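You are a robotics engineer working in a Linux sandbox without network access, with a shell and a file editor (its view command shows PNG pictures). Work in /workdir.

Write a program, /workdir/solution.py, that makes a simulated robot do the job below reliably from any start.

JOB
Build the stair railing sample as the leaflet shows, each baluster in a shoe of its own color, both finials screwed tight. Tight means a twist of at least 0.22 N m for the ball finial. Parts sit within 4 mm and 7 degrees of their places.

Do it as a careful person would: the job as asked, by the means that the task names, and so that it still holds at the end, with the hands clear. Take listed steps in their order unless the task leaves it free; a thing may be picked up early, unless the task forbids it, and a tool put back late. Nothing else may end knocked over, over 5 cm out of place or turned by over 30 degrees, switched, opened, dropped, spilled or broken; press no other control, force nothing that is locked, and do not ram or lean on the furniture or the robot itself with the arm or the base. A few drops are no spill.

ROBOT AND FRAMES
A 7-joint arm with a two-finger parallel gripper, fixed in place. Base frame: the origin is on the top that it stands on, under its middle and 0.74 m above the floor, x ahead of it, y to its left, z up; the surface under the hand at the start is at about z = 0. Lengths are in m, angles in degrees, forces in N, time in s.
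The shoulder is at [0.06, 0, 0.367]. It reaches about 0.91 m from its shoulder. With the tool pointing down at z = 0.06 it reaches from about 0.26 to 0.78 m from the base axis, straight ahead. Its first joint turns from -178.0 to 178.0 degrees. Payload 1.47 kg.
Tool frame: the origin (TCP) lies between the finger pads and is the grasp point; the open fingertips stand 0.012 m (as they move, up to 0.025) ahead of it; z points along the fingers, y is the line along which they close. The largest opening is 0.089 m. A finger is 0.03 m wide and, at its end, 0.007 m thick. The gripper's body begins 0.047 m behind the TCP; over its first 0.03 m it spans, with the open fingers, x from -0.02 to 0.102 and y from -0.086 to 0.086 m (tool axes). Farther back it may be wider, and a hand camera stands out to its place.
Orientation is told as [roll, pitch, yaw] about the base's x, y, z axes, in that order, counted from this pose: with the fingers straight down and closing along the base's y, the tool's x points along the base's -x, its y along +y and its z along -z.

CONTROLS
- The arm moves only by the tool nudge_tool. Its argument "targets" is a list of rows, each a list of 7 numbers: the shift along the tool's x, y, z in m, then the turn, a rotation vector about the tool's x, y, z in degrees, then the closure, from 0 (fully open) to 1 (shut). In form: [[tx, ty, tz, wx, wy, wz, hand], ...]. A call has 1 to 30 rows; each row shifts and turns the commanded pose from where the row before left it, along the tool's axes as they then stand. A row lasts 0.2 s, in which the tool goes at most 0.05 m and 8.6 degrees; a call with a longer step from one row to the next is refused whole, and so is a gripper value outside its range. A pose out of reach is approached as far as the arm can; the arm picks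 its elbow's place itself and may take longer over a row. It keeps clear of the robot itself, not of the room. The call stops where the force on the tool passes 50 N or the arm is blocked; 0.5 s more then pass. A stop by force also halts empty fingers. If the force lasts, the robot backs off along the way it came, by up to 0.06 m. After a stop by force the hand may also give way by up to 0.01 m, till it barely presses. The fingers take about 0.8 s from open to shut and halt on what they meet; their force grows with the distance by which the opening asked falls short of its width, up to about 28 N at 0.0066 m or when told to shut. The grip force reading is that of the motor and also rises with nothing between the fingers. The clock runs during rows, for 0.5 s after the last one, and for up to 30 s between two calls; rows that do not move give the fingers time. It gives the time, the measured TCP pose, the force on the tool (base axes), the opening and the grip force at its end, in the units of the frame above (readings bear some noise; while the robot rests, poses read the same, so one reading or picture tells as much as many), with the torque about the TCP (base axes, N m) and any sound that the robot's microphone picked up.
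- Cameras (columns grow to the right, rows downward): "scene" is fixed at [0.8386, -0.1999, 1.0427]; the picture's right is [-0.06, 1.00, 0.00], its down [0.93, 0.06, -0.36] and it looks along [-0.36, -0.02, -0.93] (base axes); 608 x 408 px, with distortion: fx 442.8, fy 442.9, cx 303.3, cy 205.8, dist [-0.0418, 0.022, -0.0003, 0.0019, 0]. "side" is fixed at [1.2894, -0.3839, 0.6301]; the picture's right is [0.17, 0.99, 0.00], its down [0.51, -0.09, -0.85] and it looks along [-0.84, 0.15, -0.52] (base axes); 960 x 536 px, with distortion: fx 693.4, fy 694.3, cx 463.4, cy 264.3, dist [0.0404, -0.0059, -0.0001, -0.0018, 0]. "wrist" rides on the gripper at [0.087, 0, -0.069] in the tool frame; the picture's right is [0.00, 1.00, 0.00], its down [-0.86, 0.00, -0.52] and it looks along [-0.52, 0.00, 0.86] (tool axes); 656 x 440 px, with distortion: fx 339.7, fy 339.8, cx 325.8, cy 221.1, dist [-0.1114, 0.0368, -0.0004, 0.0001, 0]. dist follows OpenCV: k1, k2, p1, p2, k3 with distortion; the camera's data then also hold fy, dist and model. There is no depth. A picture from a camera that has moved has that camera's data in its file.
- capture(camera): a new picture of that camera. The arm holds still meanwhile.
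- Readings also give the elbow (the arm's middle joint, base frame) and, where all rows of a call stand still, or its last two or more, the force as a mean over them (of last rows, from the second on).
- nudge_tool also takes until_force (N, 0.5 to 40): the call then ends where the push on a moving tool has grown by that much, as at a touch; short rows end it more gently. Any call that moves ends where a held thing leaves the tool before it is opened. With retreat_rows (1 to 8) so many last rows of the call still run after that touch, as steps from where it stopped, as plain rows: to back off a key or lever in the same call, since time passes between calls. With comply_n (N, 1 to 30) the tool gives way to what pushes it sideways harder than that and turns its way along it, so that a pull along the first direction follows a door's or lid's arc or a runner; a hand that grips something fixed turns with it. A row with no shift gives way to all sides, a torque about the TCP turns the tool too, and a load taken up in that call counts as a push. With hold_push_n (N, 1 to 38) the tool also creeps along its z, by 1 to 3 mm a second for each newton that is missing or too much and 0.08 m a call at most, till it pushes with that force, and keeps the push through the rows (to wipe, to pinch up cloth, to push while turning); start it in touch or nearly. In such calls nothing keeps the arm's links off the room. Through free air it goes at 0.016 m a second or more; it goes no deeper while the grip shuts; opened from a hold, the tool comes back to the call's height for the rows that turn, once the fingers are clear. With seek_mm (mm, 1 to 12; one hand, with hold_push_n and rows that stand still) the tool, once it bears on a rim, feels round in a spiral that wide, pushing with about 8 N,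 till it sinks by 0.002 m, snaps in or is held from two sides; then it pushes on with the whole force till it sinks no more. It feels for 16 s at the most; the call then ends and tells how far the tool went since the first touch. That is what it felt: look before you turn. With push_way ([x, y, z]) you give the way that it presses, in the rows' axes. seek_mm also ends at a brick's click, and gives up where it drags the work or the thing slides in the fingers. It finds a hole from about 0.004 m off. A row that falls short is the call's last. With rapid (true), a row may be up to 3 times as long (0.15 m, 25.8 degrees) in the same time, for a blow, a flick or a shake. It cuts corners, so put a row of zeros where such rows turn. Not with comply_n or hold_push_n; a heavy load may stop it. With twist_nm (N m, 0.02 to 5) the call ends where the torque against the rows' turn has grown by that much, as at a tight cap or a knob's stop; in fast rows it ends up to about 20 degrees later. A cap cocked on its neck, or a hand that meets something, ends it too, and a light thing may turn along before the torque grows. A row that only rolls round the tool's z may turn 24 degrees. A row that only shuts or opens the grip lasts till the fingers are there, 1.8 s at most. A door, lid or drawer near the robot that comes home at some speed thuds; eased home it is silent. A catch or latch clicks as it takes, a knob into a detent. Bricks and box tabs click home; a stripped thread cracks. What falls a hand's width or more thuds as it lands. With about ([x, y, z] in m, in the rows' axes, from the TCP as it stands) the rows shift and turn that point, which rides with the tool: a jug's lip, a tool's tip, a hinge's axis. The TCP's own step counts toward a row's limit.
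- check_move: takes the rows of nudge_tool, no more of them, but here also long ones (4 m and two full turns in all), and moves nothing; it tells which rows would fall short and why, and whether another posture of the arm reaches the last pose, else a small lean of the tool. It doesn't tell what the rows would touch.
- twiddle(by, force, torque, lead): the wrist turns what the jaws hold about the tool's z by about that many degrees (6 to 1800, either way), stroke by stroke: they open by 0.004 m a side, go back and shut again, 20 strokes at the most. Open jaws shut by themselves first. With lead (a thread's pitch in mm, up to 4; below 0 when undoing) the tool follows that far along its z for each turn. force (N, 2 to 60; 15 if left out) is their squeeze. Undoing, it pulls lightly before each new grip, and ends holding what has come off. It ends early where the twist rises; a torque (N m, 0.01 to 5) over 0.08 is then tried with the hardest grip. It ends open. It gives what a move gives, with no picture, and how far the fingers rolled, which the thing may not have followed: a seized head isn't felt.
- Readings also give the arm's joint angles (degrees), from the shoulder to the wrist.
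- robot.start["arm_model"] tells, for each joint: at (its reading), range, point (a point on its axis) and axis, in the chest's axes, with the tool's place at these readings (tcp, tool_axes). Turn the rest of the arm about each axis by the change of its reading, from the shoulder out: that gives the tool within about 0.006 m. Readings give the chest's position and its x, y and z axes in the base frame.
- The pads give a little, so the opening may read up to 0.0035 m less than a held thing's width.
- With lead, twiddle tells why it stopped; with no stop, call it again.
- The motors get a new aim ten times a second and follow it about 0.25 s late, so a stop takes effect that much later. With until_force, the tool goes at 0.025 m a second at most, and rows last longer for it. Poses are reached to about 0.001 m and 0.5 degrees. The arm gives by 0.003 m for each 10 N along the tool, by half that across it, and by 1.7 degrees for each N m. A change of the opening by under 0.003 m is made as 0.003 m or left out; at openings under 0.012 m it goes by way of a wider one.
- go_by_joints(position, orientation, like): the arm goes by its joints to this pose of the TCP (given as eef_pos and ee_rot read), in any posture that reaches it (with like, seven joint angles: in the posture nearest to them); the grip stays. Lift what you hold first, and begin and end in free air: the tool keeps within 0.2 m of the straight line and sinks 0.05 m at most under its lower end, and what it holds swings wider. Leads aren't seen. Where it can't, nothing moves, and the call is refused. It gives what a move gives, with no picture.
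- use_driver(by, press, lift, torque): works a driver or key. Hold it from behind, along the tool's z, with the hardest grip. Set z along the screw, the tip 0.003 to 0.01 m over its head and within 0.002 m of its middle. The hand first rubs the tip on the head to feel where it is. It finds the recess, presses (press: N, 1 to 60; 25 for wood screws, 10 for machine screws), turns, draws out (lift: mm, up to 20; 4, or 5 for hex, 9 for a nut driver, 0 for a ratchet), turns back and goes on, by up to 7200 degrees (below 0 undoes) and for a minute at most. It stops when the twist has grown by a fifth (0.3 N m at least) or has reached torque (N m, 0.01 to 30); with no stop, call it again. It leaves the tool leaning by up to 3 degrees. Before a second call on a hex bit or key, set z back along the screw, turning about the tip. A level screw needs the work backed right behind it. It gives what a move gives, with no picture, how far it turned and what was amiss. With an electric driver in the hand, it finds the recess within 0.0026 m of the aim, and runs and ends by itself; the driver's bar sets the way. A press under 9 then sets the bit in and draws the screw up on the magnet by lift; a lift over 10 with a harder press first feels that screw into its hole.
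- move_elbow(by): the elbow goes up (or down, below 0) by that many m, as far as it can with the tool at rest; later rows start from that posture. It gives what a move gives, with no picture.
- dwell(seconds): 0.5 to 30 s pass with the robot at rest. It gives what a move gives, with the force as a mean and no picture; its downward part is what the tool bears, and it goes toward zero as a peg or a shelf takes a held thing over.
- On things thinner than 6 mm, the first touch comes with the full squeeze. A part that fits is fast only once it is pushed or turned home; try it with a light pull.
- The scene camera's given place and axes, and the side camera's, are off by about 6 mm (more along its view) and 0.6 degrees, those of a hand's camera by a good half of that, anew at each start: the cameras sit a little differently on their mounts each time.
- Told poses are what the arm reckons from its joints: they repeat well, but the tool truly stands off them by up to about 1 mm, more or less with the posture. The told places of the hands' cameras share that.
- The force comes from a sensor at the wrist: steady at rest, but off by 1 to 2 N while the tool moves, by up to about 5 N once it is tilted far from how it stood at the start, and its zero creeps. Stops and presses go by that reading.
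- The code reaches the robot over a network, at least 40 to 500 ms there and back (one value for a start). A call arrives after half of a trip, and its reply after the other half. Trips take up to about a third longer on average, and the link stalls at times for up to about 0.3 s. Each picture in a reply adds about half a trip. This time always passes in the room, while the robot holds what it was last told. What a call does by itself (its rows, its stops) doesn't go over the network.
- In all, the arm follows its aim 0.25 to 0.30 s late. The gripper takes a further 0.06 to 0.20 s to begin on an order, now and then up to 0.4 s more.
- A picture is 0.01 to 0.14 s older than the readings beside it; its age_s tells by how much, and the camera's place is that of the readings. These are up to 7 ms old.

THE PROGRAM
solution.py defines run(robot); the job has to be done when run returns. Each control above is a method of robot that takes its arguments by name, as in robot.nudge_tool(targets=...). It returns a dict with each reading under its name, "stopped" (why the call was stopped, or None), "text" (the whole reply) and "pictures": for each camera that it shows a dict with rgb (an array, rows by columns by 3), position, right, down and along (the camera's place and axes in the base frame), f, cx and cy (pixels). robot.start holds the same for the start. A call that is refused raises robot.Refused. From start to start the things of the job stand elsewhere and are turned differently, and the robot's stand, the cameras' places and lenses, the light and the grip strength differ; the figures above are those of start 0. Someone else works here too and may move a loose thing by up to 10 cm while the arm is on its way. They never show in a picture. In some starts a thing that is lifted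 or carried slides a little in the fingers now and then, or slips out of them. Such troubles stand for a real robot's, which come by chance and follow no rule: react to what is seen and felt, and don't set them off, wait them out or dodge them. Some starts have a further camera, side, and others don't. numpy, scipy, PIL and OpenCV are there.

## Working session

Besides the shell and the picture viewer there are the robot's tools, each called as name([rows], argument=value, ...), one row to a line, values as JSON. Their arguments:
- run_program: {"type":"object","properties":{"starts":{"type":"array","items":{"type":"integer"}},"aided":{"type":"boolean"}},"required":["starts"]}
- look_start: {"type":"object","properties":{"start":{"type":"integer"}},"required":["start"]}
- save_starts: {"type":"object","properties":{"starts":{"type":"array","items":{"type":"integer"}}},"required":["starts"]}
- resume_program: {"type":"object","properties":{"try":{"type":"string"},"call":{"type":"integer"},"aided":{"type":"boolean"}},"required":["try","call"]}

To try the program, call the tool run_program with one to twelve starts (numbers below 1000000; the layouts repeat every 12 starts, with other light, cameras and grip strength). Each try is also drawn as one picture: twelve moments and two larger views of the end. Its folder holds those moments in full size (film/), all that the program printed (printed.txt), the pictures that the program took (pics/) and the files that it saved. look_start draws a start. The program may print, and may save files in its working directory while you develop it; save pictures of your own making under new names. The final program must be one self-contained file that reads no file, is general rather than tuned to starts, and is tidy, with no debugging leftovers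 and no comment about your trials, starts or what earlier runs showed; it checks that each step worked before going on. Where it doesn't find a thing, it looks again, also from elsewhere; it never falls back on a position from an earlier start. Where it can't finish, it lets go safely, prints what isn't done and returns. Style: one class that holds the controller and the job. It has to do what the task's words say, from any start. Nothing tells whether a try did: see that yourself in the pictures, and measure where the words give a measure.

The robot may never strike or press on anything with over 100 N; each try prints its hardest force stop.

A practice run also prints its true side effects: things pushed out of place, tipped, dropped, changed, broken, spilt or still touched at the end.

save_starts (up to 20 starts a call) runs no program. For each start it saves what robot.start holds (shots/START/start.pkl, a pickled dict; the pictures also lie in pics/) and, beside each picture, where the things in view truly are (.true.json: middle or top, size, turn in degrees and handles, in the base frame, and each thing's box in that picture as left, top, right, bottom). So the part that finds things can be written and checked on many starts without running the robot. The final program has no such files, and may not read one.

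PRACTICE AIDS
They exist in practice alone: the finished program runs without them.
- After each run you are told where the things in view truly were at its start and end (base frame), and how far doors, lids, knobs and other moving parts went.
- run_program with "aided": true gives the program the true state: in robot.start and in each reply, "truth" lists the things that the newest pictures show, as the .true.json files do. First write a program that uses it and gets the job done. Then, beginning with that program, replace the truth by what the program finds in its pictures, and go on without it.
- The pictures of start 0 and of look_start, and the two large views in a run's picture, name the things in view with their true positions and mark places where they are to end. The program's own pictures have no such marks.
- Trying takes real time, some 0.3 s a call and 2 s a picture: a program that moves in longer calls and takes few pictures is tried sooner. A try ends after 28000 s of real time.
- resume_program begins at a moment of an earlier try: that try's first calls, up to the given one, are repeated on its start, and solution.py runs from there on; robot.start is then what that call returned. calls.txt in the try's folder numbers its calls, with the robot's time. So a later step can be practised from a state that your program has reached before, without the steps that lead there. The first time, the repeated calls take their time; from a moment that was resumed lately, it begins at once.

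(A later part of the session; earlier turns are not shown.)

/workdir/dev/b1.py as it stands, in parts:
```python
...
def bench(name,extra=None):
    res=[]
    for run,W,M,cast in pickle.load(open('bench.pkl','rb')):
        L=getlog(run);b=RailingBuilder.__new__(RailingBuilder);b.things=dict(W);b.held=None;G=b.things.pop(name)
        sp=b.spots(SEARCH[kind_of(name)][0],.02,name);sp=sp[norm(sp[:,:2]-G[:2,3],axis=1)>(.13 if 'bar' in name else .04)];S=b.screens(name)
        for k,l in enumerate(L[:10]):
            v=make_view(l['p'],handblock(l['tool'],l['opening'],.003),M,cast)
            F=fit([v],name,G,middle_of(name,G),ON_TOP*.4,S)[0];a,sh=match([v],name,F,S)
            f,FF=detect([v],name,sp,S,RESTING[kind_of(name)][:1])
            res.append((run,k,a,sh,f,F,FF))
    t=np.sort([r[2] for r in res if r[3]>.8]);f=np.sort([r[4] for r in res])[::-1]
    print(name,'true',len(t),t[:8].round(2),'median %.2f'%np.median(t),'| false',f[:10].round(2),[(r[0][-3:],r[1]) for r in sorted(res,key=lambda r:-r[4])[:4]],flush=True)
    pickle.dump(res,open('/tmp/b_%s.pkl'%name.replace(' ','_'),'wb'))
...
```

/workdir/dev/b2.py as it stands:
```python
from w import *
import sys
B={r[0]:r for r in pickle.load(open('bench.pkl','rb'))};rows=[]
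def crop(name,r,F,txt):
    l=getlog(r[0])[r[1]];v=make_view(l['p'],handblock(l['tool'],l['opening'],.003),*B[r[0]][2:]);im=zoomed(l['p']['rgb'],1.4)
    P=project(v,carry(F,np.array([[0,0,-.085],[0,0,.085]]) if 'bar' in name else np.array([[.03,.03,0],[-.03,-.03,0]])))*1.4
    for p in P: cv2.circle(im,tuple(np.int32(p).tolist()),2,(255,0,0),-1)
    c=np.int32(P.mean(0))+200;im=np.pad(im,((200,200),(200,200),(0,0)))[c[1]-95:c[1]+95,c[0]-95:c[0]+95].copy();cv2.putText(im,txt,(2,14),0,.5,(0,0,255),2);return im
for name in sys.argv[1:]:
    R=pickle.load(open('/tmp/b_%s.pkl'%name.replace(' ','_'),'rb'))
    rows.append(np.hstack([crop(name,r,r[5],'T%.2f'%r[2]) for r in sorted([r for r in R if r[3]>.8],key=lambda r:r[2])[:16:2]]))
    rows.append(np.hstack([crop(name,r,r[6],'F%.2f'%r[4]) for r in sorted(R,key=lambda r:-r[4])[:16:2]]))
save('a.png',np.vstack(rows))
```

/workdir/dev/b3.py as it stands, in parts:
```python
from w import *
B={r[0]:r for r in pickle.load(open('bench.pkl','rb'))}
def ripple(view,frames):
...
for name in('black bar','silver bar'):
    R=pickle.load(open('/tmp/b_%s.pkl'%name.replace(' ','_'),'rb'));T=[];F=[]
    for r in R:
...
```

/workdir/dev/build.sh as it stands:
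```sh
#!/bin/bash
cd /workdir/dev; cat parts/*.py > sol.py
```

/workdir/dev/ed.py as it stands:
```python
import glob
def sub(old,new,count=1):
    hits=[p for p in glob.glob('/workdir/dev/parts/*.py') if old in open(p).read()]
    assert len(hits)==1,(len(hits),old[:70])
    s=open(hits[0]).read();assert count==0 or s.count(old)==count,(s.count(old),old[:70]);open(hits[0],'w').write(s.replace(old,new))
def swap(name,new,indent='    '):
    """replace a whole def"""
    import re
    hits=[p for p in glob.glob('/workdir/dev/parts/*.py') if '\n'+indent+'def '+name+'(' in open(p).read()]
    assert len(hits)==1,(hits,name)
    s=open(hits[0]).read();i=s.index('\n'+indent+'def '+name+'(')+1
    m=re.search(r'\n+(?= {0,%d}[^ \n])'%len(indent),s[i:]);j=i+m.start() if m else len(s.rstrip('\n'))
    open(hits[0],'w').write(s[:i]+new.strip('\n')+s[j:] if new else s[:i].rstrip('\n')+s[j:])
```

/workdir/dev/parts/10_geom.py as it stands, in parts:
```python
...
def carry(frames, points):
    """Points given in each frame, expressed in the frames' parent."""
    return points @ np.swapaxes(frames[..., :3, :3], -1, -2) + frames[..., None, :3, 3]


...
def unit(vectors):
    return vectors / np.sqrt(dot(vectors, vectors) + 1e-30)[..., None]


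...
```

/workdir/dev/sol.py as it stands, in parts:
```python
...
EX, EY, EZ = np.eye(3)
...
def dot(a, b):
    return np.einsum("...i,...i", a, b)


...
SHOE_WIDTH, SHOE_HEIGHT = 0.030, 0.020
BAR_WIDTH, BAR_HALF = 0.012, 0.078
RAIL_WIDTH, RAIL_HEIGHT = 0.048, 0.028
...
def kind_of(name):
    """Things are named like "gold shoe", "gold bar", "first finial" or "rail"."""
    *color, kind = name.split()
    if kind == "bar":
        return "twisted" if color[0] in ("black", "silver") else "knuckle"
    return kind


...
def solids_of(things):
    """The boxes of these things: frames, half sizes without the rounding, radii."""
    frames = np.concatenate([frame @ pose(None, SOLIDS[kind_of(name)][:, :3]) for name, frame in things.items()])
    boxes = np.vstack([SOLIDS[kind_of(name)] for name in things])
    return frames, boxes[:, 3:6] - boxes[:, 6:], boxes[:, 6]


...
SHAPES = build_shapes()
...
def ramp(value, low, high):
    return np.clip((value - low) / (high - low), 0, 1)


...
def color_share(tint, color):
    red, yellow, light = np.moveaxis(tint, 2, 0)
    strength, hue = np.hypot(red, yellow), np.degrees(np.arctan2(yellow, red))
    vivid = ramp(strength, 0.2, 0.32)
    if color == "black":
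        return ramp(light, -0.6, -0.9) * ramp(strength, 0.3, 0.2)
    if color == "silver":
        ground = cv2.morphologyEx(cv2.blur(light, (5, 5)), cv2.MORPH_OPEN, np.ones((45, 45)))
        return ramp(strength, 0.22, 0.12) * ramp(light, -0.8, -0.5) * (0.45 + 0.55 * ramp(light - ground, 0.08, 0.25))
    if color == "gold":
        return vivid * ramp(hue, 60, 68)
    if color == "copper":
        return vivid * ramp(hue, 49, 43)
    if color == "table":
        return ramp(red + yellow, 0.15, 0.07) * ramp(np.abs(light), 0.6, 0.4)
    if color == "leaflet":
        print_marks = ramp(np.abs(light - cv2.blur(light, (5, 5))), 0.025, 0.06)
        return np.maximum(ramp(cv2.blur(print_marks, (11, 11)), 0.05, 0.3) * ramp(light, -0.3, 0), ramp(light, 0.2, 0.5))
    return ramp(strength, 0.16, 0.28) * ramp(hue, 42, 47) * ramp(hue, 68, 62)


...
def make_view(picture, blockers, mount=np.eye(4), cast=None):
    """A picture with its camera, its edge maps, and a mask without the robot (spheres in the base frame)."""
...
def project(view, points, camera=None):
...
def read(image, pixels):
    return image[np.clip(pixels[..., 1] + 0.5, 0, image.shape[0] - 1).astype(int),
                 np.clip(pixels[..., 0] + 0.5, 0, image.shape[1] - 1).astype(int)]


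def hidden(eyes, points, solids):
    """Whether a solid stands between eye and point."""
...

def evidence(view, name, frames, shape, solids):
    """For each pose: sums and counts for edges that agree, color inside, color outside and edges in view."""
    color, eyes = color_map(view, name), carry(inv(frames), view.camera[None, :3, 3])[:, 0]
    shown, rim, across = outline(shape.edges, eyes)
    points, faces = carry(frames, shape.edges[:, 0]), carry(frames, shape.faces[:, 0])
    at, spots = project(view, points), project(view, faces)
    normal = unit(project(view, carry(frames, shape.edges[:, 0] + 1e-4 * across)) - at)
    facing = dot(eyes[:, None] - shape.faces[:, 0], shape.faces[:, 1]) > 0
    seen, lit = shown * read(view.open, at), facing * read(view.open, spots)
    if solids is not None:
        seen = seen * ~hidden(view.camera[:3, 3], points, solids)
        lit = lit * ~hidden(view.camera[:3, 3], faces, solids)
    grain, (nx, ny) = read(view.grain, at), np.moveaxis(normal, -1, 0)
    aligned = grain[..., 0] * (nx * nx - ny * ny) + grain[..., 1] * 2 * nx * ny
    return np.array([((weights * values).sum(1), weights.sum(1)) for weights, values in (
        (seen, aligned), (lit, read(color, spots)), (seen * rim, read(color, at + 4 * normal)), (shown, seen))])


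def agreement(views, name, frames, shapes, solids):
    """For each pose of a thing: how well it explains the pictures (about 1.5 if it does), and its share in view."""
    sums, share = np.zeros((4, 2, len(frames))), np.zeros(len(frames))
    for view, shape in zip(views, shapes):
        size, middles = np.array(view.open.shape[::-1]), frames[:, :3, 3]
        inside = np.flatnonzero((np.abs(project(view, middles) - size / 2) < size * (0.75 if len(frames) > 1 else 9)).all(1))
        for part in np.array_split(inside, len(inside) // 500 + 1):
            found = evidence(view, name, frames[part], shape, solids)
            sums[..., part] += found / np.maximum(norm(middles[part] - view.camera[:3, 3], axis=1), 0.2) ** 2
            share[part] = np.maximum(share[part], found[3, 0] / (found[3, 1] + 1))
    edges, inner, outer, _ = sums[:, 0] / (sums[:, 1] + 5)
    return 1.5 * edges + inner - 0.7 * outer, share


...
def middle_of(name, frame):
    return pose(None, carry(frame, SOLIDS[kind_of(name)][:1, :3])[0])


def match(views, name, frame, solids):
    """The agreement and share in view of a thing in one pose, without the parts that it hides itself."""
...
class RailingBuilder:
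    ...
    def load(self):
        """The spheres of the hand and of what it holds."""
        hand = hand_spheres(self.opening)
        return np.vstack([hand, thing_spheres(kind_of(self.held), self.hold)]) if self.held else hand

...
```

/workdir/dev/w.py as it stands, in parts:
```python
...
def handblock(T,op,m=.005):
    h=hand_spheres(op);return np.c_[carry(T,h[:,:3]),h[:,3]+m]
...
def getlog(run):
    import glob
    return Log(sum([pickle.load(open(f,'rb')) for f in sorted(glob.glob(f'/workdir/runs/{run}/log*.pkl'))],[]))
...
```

```bash
cd /workdir/dev; cat > e3.py <<'E'
from ed import *
sub('''def evidence(view, name, frames, shape, solids):
    """For each pose: sums and counts for edges that agree, color inside, color outside and edges in view."""''',
'''def in_view(view, points, solids):
    """The pixels of these points, and whether each of them shows."""
    pixels = project(view, points)
    return pixels, read(view.open, pixels) * (solids is None or ~hidden(view.camera[:3, 3], points, solids))


def ripple(view, frames, solids):
    """For each pose of a twisted bar: how much of the shading along it follows the twist, and the points seen."""
    along = np.arange(-0.0375, 0.04, 0.005)
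    side = unit(np.cross(frames[:, :3, 2], frames[:, :3, 3] - view.camera[:3, 3]))[:, None]
    lines = np.stack([carry(frames, along[:, None] * EZ) + off * side for off in (-0.005, -0.002, 0.002, 0.005)], 1)
    pixels, seen = in_view(view, lines, solids)
    light, count = read(view.tint[..., 2], pixels) * seen, seen.sum(2)
    light = light - seen * (light.sum(2) / np.maximum(count, 1))[..., None]
    wave = 2 * np.abs(light @ np.exp(2j * np.pi * along / TWIST_PERIOD)) ** 2 / np.maximum(count, 12)
    return count, (wave.sum(1) / ((light ** 2).sum((1, 2)) + 0.06))[:, None]


def evidence(view, name, frames, shape, solids):
    """For each pose: sums and counts for edges that agree, color inside and outside, a twist, and edges in view."""''')
sub('''    points, faces = carry(frames, shape.edges[:, 0]), carry(frames, shape.faces[:, 0])
    at, spots = project(view, points), project(view, faces)
''','''    (at, seen), (spots, lit) = (in_view(view, carry(frames, part[:, 0]), solids) for part in (shape.edges, shape.faces))
''')
sub('''    facing = dot(eyes[:, None] - shape.faces[:, 0], shape.faces[:, 1]) > 0
    seen, lit = shown * read(view.open, at), facing * read(view.open, spots)
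    if solids is not None:
        seen = seen * ~hidden(view.camera[:3, 3], points, solids)
        lit = lit * ~hidden(view.camera[:3, 3], faces, solids)
''','''    seen, lit = seen * shown, lit * (dot(eyes[:, None] - shape.faces[:, 0], shape.faces[:, 1]) > 0)
    pattern = ripple(view, frames, solids) if kind_of(name) == "twisted" else (lit, 0)
''')
sub("(seen * rim, read(color, at + 4 * normal)), (shown, seen))])","(seen * rim, read(color, at + 4 * normal)), pattern, (shown, seen))])")
sub("np.zeros((4, 2, len(frames)))","np.zeros((5, 2, len(frames)))")
sub("found[3, 0] / (found[3, 1] + 1)","found[4, 0] / (found[4, 1] + 1)")
sub('''    edges, inner, outer, _ = sums[:, 0] / (sums[:, 1] + 5)
    return 1.5 * edges + inner - 0.7 * outer, share''','''    edges, inner, outer, pattern, _ = sums[:, 0] / (sums[:, 1] + 5)
    agreed = 1.5 * edges + inner - 0.7 * outer
    if kind_of(name) == "twisted":
        agreed = agreed * ramp(pattern, 0.05, 0.55) + 0.5 * pattern
    return agreed, share''')
sub("BAR_WIDTH, BAR_HALF = 0.012, 0.078","BAR_WIDTH, BAR_HALF, TWIST_PERIOD = 0.012, 0.078, 0.02")
sub("ramp(light, -0.6, -0.9)","ramp(light, -0.5, -0.9)")
E
python e3.py; sh build.sh; export OMP_NUM_THREADS=1; time (python b1.py "black bar" "black shoe" & python b1.py "silver bar" "silver shoe"; wait)
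```

```text
black bar true 26 [1.16 1.29 1.3  1.31 1.31 1.31 1.32 1.38] median 1.55 | false [0.65 0.56 0.55 0.53 0.49 0.46 0.44 0.4  0.34 0.34] [('rt0', 8), ('rt3', 0), ('rt4', 1), ('rt9', 9)]
black shoe true 39 [1.25 1.25 1.29 1.29 1.34 1.35 1.38 1.4 ] median 1.51 | false [0.84 0.82 0.82 0.8  0.78 0.77 0.76 0.75 0.74 0.74] [('rt4', 5), ('rt9', 1), ('rt1', 1), ('rt5', 5)]
silver bar true 25 [1.17 1.17 1.26 1.27 1.32 1.33 1.45 1.52] median 1.67 | false [0.52 0.4  0.39 0.34 0.33 0.32 0.32 0.31 0.31 0.31] [('rt7', 5), ('rt3', 6), ('rt9', 9), ('t11', 8)]
silver shoe true 49 [0.61 0.87 0.94 0.95 0.96 0.96 0.98 0.98] median 1.15 | false [1.04 1.01 0.98 0.95 0.93 0.93 0.92 0.92 0.92 0.91] [('rt3', 0), ('rt7', 0), ('rt0', 4), ('t11', 9)]
real	4m41.549s
user	8m7.766s
sys	0m3.623s
```

```bash
cd /workdir/dev; export OMP_NUM_THREADS=1; sed -i "s/(.13 if 'bar' in name else .04)/(.13 if 'bar' in name else .2 if name in('rest','rail') else .04)/" b1.py; time (python b1.py "left finial" "copper shoe" "rail" & python b1.py "copper bar" "gold bar" "gold shoe" "rest"; wait); python b2.py "silver shoe" "black shoe" "left finial"
```

```text
copper bar true 34 [0.92 1.07 1.07 1.09 1.11 1.12 1.17 1.18] median 1.34 | false [0.36 0.25 0.21 0.19 0.16 0.15 0.11 0.04 0.   0.  ] [('rt0', 2), ('rt0', 1), ('rt4', 1), ('t11', 2)]
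gold bar true 28 [1.15 1.16 1.28 1.34 1.37 1.39 1.39 1.41] median 1.49 | false [0.71 0.36 0.3  0.3  0.29 0.29 0.28 0.27 0.26 0.24] [('rt4', 7), ('rt1', 3), ('t10', 7), ('t11', 2)]
gold shoe true 41 [1.52 1.52 1.53 1.53 1.54 1.55 1.57 1.58] median 1.70 | false [0.94 0.9  0.87 0.87 0.86 0.85 0.84 0.81 0.8  0.79] [('rt0', 0), ('rt0', 6), ('t11', 0), ('rt5', 0)]
rest true 8 [1.34 1.4  1.43 1.43 1.46 1.5  1.53 1.56] median 1.44 | false [0.72 0.55 0.51 0.49 0.48 0.47 0.47 0.45 0.44 0.43] [('rt7', 5), ('t11', 6), ('rt1', 3), ('rt5', 2)]
left finial true 37 [1.3  1.4  1.45 1.46 1.5  1.56 1.57 1.57] median 1.62 | false [1.68 1.65 1.58 1.4  1.29 1.28 1.22 1.2  1.13 1.12] [('t10', 4), ('rt6', 1), ('rt5', 2), ('t11', 4)]
copper shoe true 44 [1.46 1.46 1.48 1.48 1.49 1.51 1.54 1.54] median 1.62 | false [0.97 0.76 0.76 0.68 0.66 0.64 0.63 0.58 0.57 0.57] [('rt3', 0), ('rt7', 8), ('rt9', 9), ('rt8', 0)]
rail true 31 [0.99 1.11 1.2  1.26 1.28 1.29 1.29 1.3 ] median 1.37 | false [0.86 0.76 0.67 0.66 0.58 0.57 0.56 0.55 0.53 0.51] [('rt3', 5), ('t11', 9), ('rt3', 7), ('rt0', 7)]
real	4m47.022s
user	6m22.789s
sys	0m4.983s
```

View /workdir/out/a.png

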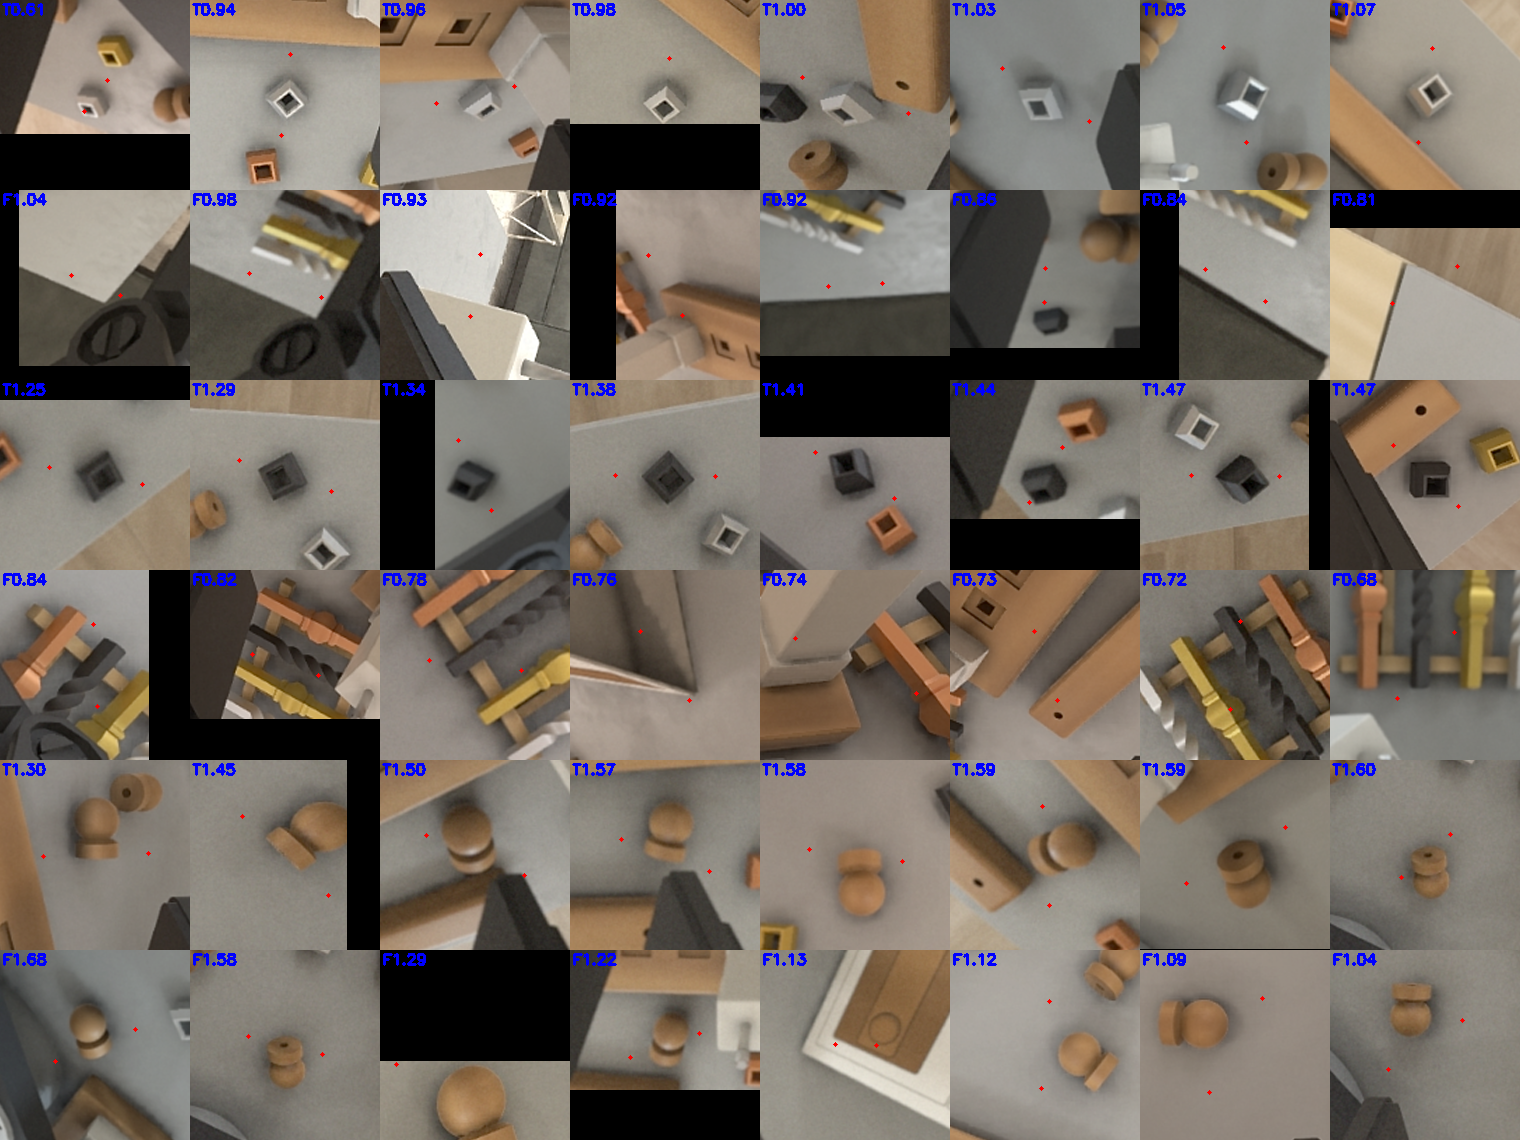

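```bash
cd /workdir/dev; cat > b4.py <<'E'
from w import *
import sol
B={r[0]:r for r in pickle.load(open('bench.pkl','rb'))};V={}
ev=sol.evidence;last=[None]
def spy(*a): last[0]=ev(*a);return last[0]
sol.evidence=spy
for name in('silver shoe','black shoe','gold shoe','copper shoe','left finial','rail','rest','copper bar','gold bar','black bar'):
    R=pickle.load(open('/tmp/b_%s.pkl'%name.replace(' ','_'),'rb'));T=[];F=[]
    for r in R:
        if r[:2] not in V: l=getlog(r[0])[r[1]];V[r[:2]]=make_view(l['p'],handblock(l['tool'],l['opening'],.003),*B[r[0]][2:]);del V[r[:2]].rgb
        v=V[r[:2]];v.colors={};S=solids_of({k:x for k,x in B[r[0]][1].items() if k not in(name,'table')})
        if r[3]>.8: match([v],name,r[5],S);T.append(last[0][0,0,0]/last[0][0,1,0])
        if r[4]>.55 and norm(middle_of(name,r[6])[:3,3]-middle_of(name,r[5])[:3,3])>.03: match([v],name,r[6],S);F.append(last[0][0,0,0]/last[0][0,1,0])
    print(name,np.percentile(T,[0,10,50]),len(F),np.percentile(F or [0],[50,90,100]))
E
OMP_NUM_THREADS=1 python b4.py
```

```text
silver shoe [0.382 0.487 0.537] 87 [0.165 0.253 0.379]
black shoe [0.422 0.48  0.558] 42 [0.17  0.293 0.332]
gold shoe [0.492 0.511 0.593] 24 [0.165 0.266 0.284]
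copper shoe [0.481 0.54  0.609] 10 [0.23  0.372 0.382]
left finial [0.396 0.49  0.576] 43 [0.281 0.361 0.463]
rail [0.135 0.382 0.413] 7 [0.161 0.347 0.364]
rest [0.411 0.444 0.462] 2 [0.373 0.532 0.571]
copper bar [0.195 0.287 0.37 ] 0 [0. 0. 0.]
gold bar [0.143 0.278 0.37 ] 1 [0.106 0.106 0.106]
black bar [0.231 0.267 0.409] 2 [0.401 0.479 0.498]
```

```bash
cd /workdir/dev; cat > k4.py <<'E'
from w import *
for run,ps in (('017_start2',((4,5),(11,12),(17,18),(24,25))),('015_start2',((28,29),))):
  L=getlog(run)
  for a,b in ps:
    V=[make_view(L[k]['p'],[],L[k]['mount'],L[k]['cast']) for k in(a,b)];l=L[a]
    P=project(V[0],carry(l['tool']@l['hold'],SHAPES[kind_of(l['held'])].edges[:,0]));r=P[:,1].max();c=int(project(V[0],l['tool'][:3,3])[0]+.5)
    D=np.ptp([v.rgb[:,c-4:c+5] for v in V],axis=0).mean((1,2))
    print(l['held'],c,'top %.0f end %.1f'%(P[:,1].min(),r),'on bar max %.1f'%D[int(P[:,1].min())+8:int(r)-5].max(),D[int(r)-5:int(r)+8].round(0))
E
OMP_NUM_THREADS=1 python k4.py
```

```text
black bar 327 top 256 end 316.2 on bar max 6.9 [ 2.  2.  2.  2.  3. 12. 27. 45. 52. 54. 55. 53. 50.]
gold bar 327 top 244 end 365.3 on bar max 14.7 [ 15.  16.  15.  21.  53.  87. 103. 106. 105.  87.  61.  18.  17.]
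silver bar 327 top 240 end 363.9 on bar max 18.3 [ 16.  15.  15.  13.  20.  62.  99. 110. 114. 111.  93.  57.  22.]
copper bar 327 top 243 end 365.1 on bar max 21.9 [ 20.  22.  40.  78. 102. 111. 114. 119. 121.  98.  64.  31.  18.]
black bar 328 top 256 end 315.7 on bar max 6.8 [ 1.  2.  2.  3.  2.  3. 12. 27. 39. 44. 48. 48. 50.]
```

```bash
cd /workdir/dev && ls && wc -l parts/*.py && cat parts/00_head.py parts/10_geom.py parts/20_kin.py parts/30_shapes.py
```

```text
__pycache__
b1.py
b2.py
b3.py
b4.py
bench.pkl
build.sh
common.py
d1.py
d2.py
d3.py
d4.py
dbg.py
e1.py
e2.py
e3.py
ed.py
explib.py
h1.py
h2.py
h3.py
h4.py
k1.py
k2.py
k3.py
k4.py
kin0.py
lay.py
lg.sh
m1.py
m2.py
m3.py
m4.py
p1.py
p2.py
p3.py
p4.py
parts
parts_old
show.py
sol.py
state_a.pkl
state_b.pkl
state_c.pkl
state_d.pkl
state_e.pkl
state_f.pkl
state_g.pkl
t1.py
t2.py
t3.py
t4.py
t5.py
t6.py
t7.py
v1.py
v2.py
v3.py
v4.py
v5.py
v6.py
v7.py
v8.py
v9.py
w.py
x2.pkl
   12 parts/00_head.py
   75 parts/10_geom.py
   81 parts/20_kin.py
  148 parts/30_shapes.py
  158 parts/40_plan.py
  437 parts/50_vision.py
  202 parts/60_control.py
  107 parts/65_find.py
  263 parts/70_handle.py
  133 parts/80_job.py
    4 parts/99_run.py
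 1620 total
"""Builds the stair railing sample: shoes, balusters, handrail and finials, in the leaflet's order.

Everything is found by fitting the parts' known shapes to camera pictures. The arm's postures and
ways are planned against a box model of what was found, and every step is checked by sight or touch.
"""
from types import SimpleNamespace

import cv2
import numpy as np
from numpy.linalg import inv, norm
from scipy.spatial.transform import Rotation


# ---------------------------------------------------------------- poses

EX, EY, EZ = np.eye(3)


def pose(rotation=None, position=(0, 0, 0)):
    """4 x 4 pose, or a stack of them."""
    rotation = np.eye(3) if rotation is None else np.asarray(rotation)
    position = np.asarray(position, float)
    out = np.zeros(np.broadcast_shapes(rotation.shape[:-2], position.shape[:-1]) + (4, 4))
    out[..., :3, :3], out[..., :3, 3], out[..., 3, 3] = rotation, position, 1
    return out


def spin(axis, angle):
    """Rotation matrices about axis 0, 1 or 2 (radians)."""
    angle = np.asarray(angle, float)
    out = np.zeros(angle.shape + (3, 3))
    i, j = (axis + 1) % 3, (axis + 2) % 3
    out[..., axis, axis] = 1
    out[..., i, i] = out[..., j, j] = np.cos(angle)
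    out[..., j, i] = np.sin(angle)
    out[..., i, j] = -np.sin(angle)
    return out


def shift(x=0.0, y=0.0, z=0.0):
    return pose(None, np.stack(np.broadcast_arrays(x, y, z), -1))


def turn(axis, degrees):
    return pose(spin(axis, np.radians(degrees)))


def twist(vector):
    """Pose from a shift and a rotation vector."""
    return pose(Rotation.from_rotvec(vector[3:]).as_matrix(), vector[:3])


def untwist(frame):
    return np.r_[frame[:3, 3], Rotation.from_matrix(frame[:3, :3]).as_rotvec()]


def carry(frames, points):
    """Points given in each frame, expressed in the frames' parent."""
    return points @ np.swapaxes(frames[..., :3, :3], -1, -2) + frames[..., None, :3, 3]


def blend(a, b, share):
    return pose(a[:3, :3] @ Rotation.from_rotvec(untwist(inv(a) @ b)[3:] * share).as_matrix(),
                a[:3, 3] + share * (b[:3, 3] - a[:3, 3]))


def gap(a, b):
    """Distance (m) and angle (degrees) between two poses."""
    step = untwist(inv(a) @ b)
    return norm(step[:3]), np.degrees(norm(step[3:]))


def heading(frame, axis=0):
    return np.degrees(np.arctan2(frame[1, axis], frame[0, axis]))


def dot(a, b):
    return np.einsum("...i,...i", a, b)


def unit(vectors):
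    return vectors / np.sqrt(dot(vectors, vectors) + 1e-30)[..., None]


def grid(*axes):
    return np.stack(np.meshgrid(*axes, indexing="ij"), -1).reshape(-1, len(axes))


# ---------------------------------------------------------------- the arm

DOWN = turn(1, 180)
SHOULDER = np.array([0.06, 0.0, 0.367])
UPPER_ARM = np.array([0.0525, 0.0, 0.293])
FOREARM = np.array([-0.0775, 0.0, 0.3425])
WRIST_TO_TCP = np.array([-0.076, 0.0, 0.2468])
JOINT_RANGE = np.radians([[-175, 175], [-116, 118], [-175, 175], [-3, 181],
                          [-175, 175], [-95, 178], [-175, 175]])


def forward(joints):
    """Tool poses and the frames of the seven links for a stack of postures."""
    rotation, origin, links = np.eye(3), SHOULDER, []
    for i, offset in enumerate((0, 0, 0, UPPER_ARM, FOREARM, 0, WRIST_TO_TCP)):
        if np.ndim(offset):
            origin = origin + rotation @ offset
        rotation = rotation @ spin(1 if i % 2 else 2, joints[..., i])
        links.append(pose(rotation, origin))
    return links[-1] @ turn(2, 180), links


def jacobian(links):
    """Tool velocity per joint rate; turns count with a lever of 0.3 m."""
    tcp = links[-1][..., :3, 3]
    columns = []
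    for i, link in enumerate(links):
        axis = link[..., :3, 1 if i % 2 else 2]
        columns.append(np.concatenate([np.cross(axis, tcp - link[..., :3, 3]), 0.3 * axis], -1))
    return np.stack(columns, -1)


def postures(tools, step=6.0):
    """All postures that reach each tool pose, sampled over the last joint: (pose index, joints)."""
    q7 = np.radians(np.arange(-168, 169, step))
    index = np.repeat(np.arange(len(tools)), 2 * len(q7))
    side = np.tile(np.repeat([1.0, -1.0], len(q7)), len(tools))
    q7 = np.tile(q7, 2 * len(tools))
    r6 = tools[index, :3, :3] @ spin(2, -q7 - np.pi)
    span = tools[index, :3, 3] - r6 @ WRIST_TO_TCP - SHOULDER
    upper, fore = norm(UPPER_ARM), norm(FOREARM)
    bend = ((span ** 2).sum(1) - upper ** 2 - fore ** 2) / (2 * upper * fore)
    q4 = np.arccos(np.clip(bend, -1, 1)) + np.arcsin(UPPER_ARM[0] / upper) - np.arcsin(FOREARM[0] / fore)
    seen = spin(1, -q4) @ UPPER_ARM + FOREARM
    y6 = r6[:, :, 1]
    flat = span - (span * y6).sum(1, keepdims=True) * y6
    cos = seen[:, 2] / np.maximum(norm(flat, axis=1), 1e-9)
    sin = side * np.sqrt(np.clip(1 - cos ** 2, 0, 1))
    z4 = cos[:, None] * unit(flat) + sin[:, None] * np.cross(y6, unit(flat))
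    x4 = (span - seen[:, 2:] * z4) / seen[:, :1]
    r4 = np.stack([x4, np.cross(z4, x4), z4], -1)
    r3, r56 = r4 @ spin(1, -q4), np.swapaxes(r4, 1, 2) @ r6
    joints = np.stack([np.arctan2(r3[:, 1, 2], r3[:, 0, 2]), np.arccos(np.clip(r3[:, 2, 2], -1, 1)),
                       np.arctan2(r3[:, 2, 1], -r3[:, 2, 0]), q4, np.arctan2(-r56[:, 0, 1], r56[:, 1, 1]),
                       np.arctan2(-r56[:, 2, 0], r56[:, 2, 2]), q7], 1)
    real = (np.abs(bend) < 1) & (np.abs(cos) < 1)
    joints, index = joints[real], index[real]
    mirrored = joints * [1, -1, 1, 1, 1, 1, 1]
    mirrored[:, [0, 2]] -= np.pi * np.sign(mirrored[:, [0, 2]])
    joints, index = np.vstack([joints, mirrored]), np.tile(index, 2)
    inside = joint_margin(joints) > np.radians(6)
    return index[inside], joints[inside]


def joint_margin(joints):
    return np.minimum(joints - JOINT_RANGE[:, 0], JOINT_RANGE[:, 1] - joints).min(-1)


def follow(joints, tools, rounds=5):
    """The least joint change that brings each posture to its tool pose, and whether it gets there."""
    for _ in range(rounds):
        now, links = forward(joints)
        lean = 0.5 * np.cross(now[:, :3, :3], tools[:, :3, :3], axis=1).sum(2)
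        error = np.concatenate([tools[:, :3, 3] - now[:, :3, 3], 0.3 * lean], 1)
        rates = jacobian(links)
        back = np.swapaxes(rates, 1, 2)
        change = (back @ np.linalg.solve(rates @ back + 1e-5 * np.eye(6), error[..., None]))[..., 0]
        joints = joints + change / np.maximum(1, np.abs(change).max(1, keepdims=True) / 0.25)
    return joints, norm(error, axis=1) < 1e-3


# ---------------------------------------------------------------- the things and the room

COLORS = ("black", "gold", "silver", "copper")
POCKETS = (-0.084, -0.028, 0.028, 0.084)
POST_X, POST_TOP, STUD_TOP = 0.142, 0.156, 0.195
TREAD_TOP, POCKET_FLOOR, HOLE_FLOOR = 0.030, 0.027, 0.010
SHOE_WIDTH, SHOE_HEIGHT = 0.030, 0.020
BAR_WIDTH, BAR_HALF, TWIST_PERIOD = 0.012, 0.078, 0.02
RAIL_WIDTH, RAIL_HEIGHT = 0.048, 0.028
BALL_RADIUS, BALL_CENTRE = 0.018, 0.029
TABLE_HALF = np.array([0.6, 0.35])

SHOES, BARS = [f"{color} shoe" for color in COLORS], [f"{color} bar" for color in COLORS]
FINIALS = ["first finial", "second finial"]

# The parts in the leaflet's order, with their places in the frame of the tread.
PLACES = {**{shoe: shift(x, 0, POCKET_FLOOR) for shoe, x in zip(SHOES, POCKETS)},
          **{bar: shift(x, 0, HOLE_FLOOR + BAR_HALF) for bar, x in zip(BARS, POCKETS)},
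          "rail": shift(z=POST_TOP),
          **{finial: shift(x, 0, POST_TOP + RAIL_HEIGHT) for finial, x in zip(FINIALS, (-POST_X, POST_X))}}

# Rounded boxes in each thing's frame: middle, half sizes, radius of the edges.
SOLIDS = {
    "tread": [[0, 0, 0.015, 0.175, 0.055, 0.015, 0.004]] + [
        [x, 0, *rest] for x in (-POST_X, POST_X) for rest in (
            (0.045, 0.024, 0.024, 0.015, 0), (0.093, 0.020, 0.020, 0.063, 0),
            (0.170, 0.004, 0.004, 0.025, 0.004))],
    "shoe": [[0, 0, 0.00625, 0.015, 0.015, 0.00625, 0], [0, 0, 0.01, 0.0105, 0.0105, 0.01, 0]],
    "twisted": [[0, 0, 0, 0.006, 0.006, BAR_HALF, 0], [0, 0, 0, 0.0085, 0.0085, 0.042, 0.008]],
    "knuckle": [[0, 0, 0, 0.006, 0.006, BAR_HALF, 0], [0, 0, 0, 0.0115, 0.0115, 0.021, 0.006]],
    "rail": [[0, 0, 0.014, 0.170, 0.024, 0.014, 0.005]],
    "finial": [[0, 0, BALL_CENTRE] + [BALL_RADIUS] * 4, [0, 0, 0.006, 0.017, 0.017, 0.006, 0.006]],
    "rest": [[0, y, 0.006, 0.1, 0.007, 0.006, 0] for y in (-0.055, 0.055)] + [
        [x, 0, 0.002, 0.006, 0.055, 0.002, 0] for x in (-0.05, 0.05)],
    "leaflet": [[0, 0, 0.045, 0.215, 0.1, 0.045, 0], [0, 0.017, 0.135, 0.215, 0.08, 0.045, 0],
                [0, 0.035, 0.225, 0.215, 0.06, 0.045, 0]],
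    "finger": [[0, 0.0035, -0.02, 0.0155, 0.0035, 0.02, 0]],
    "table": [[0, 0, -0.5, 3, 3, 0.5, 0], [0, 0.85, 0.5, 3, 0.5, 2, 0],
              [1.12, 0, 0, 0.5, 1, 0.11, 0], [1.15, 0.25, 0, 0.5, 0.15, 0.3, 0]],
    "stand": [[0, 0.04, 0.087, 0.14, 0.18, 0.014, 0], [0, 0.04, 0.03, 0.11, 0.11, 0.16, 0.11],
              [0.06, 0, 0.2, 0.066, 0.066, 0.16, 0.06], [-0.1, 0.18, 0.5, 0.04, 0.04, 0.45, 0.04]],
}
SOLIDS = {kind: np.array(boxes, float) for kind, boxes in SOLIDS.items()}

# The turns under which a thing looks the same.
QUARTERS = turn(2, [0, 90, 180, 270])
SYMMETRIES = {"shoe": QUARTERS, "rail": turn(2, [0, 180]), "finial": turn(2, np.arange(0, 360, 15)),
              "twisted": np.concatenate([QUARTERS, turn(0, 180) @ QUARTERS])}
SYMMETRIES["knuckle"], SYMMETRIES["rest"] = SYMMETRIES["twisted"], SYMMETRIES["rail"]

# Spheres that cover the arm: link, middle, radius.
ARM = np.array([
    (1, 0, 0.06, 0, 0.062), (1, 0, 0.1, 0, 0.055), (1, 0, 0.095, 0.07, 0.05), (1, 0, 0.06, 0.125, 0.055),
    (1, 0, 0, 0.19, 0.055), (2, 0.02, 0, 0.25, 0.056), (2, 0.0525, 0.03, 0.293, 0.056),
    (3, 0, -0.02, 0, 0.058), (3, 0, -0.08, 0, 0.052), (3, -0.04, -0.075, 0.05, 0.045),
    (3, -0.075, -0.045, 0.075, 0.05), (3, -0.0775, 0, 0.085, 0.05), (3, -0.0775, 0, 0.145, 0.048),
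    (4, 0, 0, -0.145, 0.047), (4, 0, -0.025, -0.1, 0.044), (4, 0, -0.047, -0.05, 0.038),
    (4, 0, -0.042, 0, 0.046), (5, 0, 0.025, 0, 0.048), (5, -0.04, 0.025, 0, 0.048),
    (5, -0.076, 0.02, -0.01, 0.048), (5, -0.076, 0, 0, 0.046), (5, -0.076, 0, 0.045, 0.046)])
FULL_OPENING = 0.0887


def kind_of(name):
    """Things are named like "gold shoe", "gold bar", "first finial" or "rail"."""
    *color, kind = name.split()
    if kind == "bar":
        return "twisted" if color[0] in ("black", "silver") else "knuckle"
    return kind


def variants(name, frames):
    """All frames in which a thing stands just as in one of these."""
    return (frames[..., None, :, :] @ SYMMETRIES[kind_of(name)]).reshape(-1, 4, 4)


def fingertip(opening):
    """How far the fingertips stand ahead of the TCP."""
    return np.sqrt(0.055 ** 2 - (opening / 2 - 0.0089) ** 2) - 0.030


def hand_spheres(opening):
    """Spheres (x, y, z, radius) that cover the gripper and its camera, in the tool's frame."""
    pad = [(x, 0.0035, z, 0.0035) for x in np.linspace(-0.012, 0.012, 4) for z in -np.arange(0.0035, 0.04, 0.008)]
    corners = [(x, y, 0, 0) for x in (-0.0155, 0.0155) for y in (0, 0.007)]
    back = [(x, 0.008, z, 0.005) for x in (-0.005, 0.005) for z in (-0.012, -0.022, -0.032)]
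    link = [(0, 0.011, -0.046, 0.012), (0, 0.023, -0.056, 0.013), (0, 0.034, -0.068, 0.014)]
    finger = np.array(pad + corners + back + link) + [0, opening / 2, fingertip(opening), 0]
    body = [(0, y, -0.069, 0.022) for y in (-0.03, 0, 0.03)] + [
        (0, -0.018, -0.103, 0.036), (0, 0.018, -0.103, 0.036), (0, 0, -0.135, 0.044), (0, 0, -0.168, 0.052),
        (-0.037, 0, -0.1, 0.023), (0.06, 0, -0.105, 0.02), (0.091, -0.008, -0.083, 0.026),
        (0.091, 0.008, -0.083, 0.026)]
    return np.vstack([finger, finger * [1, -1, 1, 1], body])


def thing_spheres(kind, frame):
    """Spheres that fill a thing which stands at this frame."""
    spheres = []
    for box in SOLIDS[kind]:
        radius = box[3:6].min()
        middles = grid(*[np.linspace(radius - h, h - radius, int(np.ceil(h / radius - 0.05))) for h in box[3:6]])
        spheres.append(np.c_[carry(frame, middles + box[:3]), np.full(len(middles), radius)])
    return np.vstack(spheres)


def solids_of(things):
    """The boxes of these things: frames, half sizes without the rounding, radii."""
    frames = np.concatenate([frame @ pose(None, SOLIDS[kind_of(name)][:, :3]) for name, frame in things.items()])
    boxes = np.vstack([SOLIDS[kind_of(name)] for name in things])
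    return frames, boxes[:, 3:6] - boxes[:, 6:], boxes[:, 6]


def box_distance(points, frame, half, radius):
    outside = np.abs((points - frame[:3, 3]) @ frame[:3, :3]) - half
    x, y, z = outside[..., 0], outside[..., 1], outside[..., 2]
    inside = np.minimum(np.maximum(np.maximum(x, y), z), 0)
    return np.sqrt(np.maximum(x, 0) ** 2 + np.maximum(y, 0) ** 2 + np.maximum(z, 0) ** 2) + inside - radius


def clearance(frames, spheres, solids, limit=0.05):
    """Least distance, up to a limit, between the solids and the spheres carried by each frame."""
    flat = frames.reshape(-1, 4, 4)
    middle = (spheres[:, :3].min(0) + spheres[:, :3].max(0)) / 2
    extent = (norm(spheres[:, :3] - middle, axis=1) + spheres[:, 3]).max()
    middles, points = carry(flat, middle[None])[:, 0], carry(flat, spheres[:, :3])
    least = np.full(len(flat), limit)
    for box in zip(*solids):
        near = (box_distance(middles, *box) - extent < least) & (least > -0.01)
        if near.any():
            least[near] = np.minimum(least[near], (box_distance(points[near], *box) - spheres[:, 3]).min(1))
    return least.reshape(frames.shape[:-2])


def arm_clearance(links, things, load):
    """Least distance of the arm from the things, and of the hand and its load from the arm."""
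    room = {name: frame for name, frame in things.items() if name != "stand"}
    pole = [part[-1:] for part in solids_of({"stand": things["stand"]})]
    least = np.inf
    for link in range(1, 6):
        spheres = ARM[ARM[:, 0] == link, 1:]
        for solids in (solids_of(room), pole) if link < 3 else (solids_of(things),):
            least = np.minimum(least, clearance(links[link], spheres, solids))
    big = load[(load[:, 3] > 0.0055) | (load[:, 3] == 0)]
    hand = carry(links[6] @ turn(2, 180), big[:, :3])
    for link, x, y, z, radius in ARM[ARM[:, 0] < 5]:
        middle = carry(links[int(link)], np.array([[x, y, z]]))
        least = np.minimum(least, (norm(hand - middle, axis=-1) - big[:, 3]).min(-1) - radius + 0.012 * (link == 4))
    return least
```

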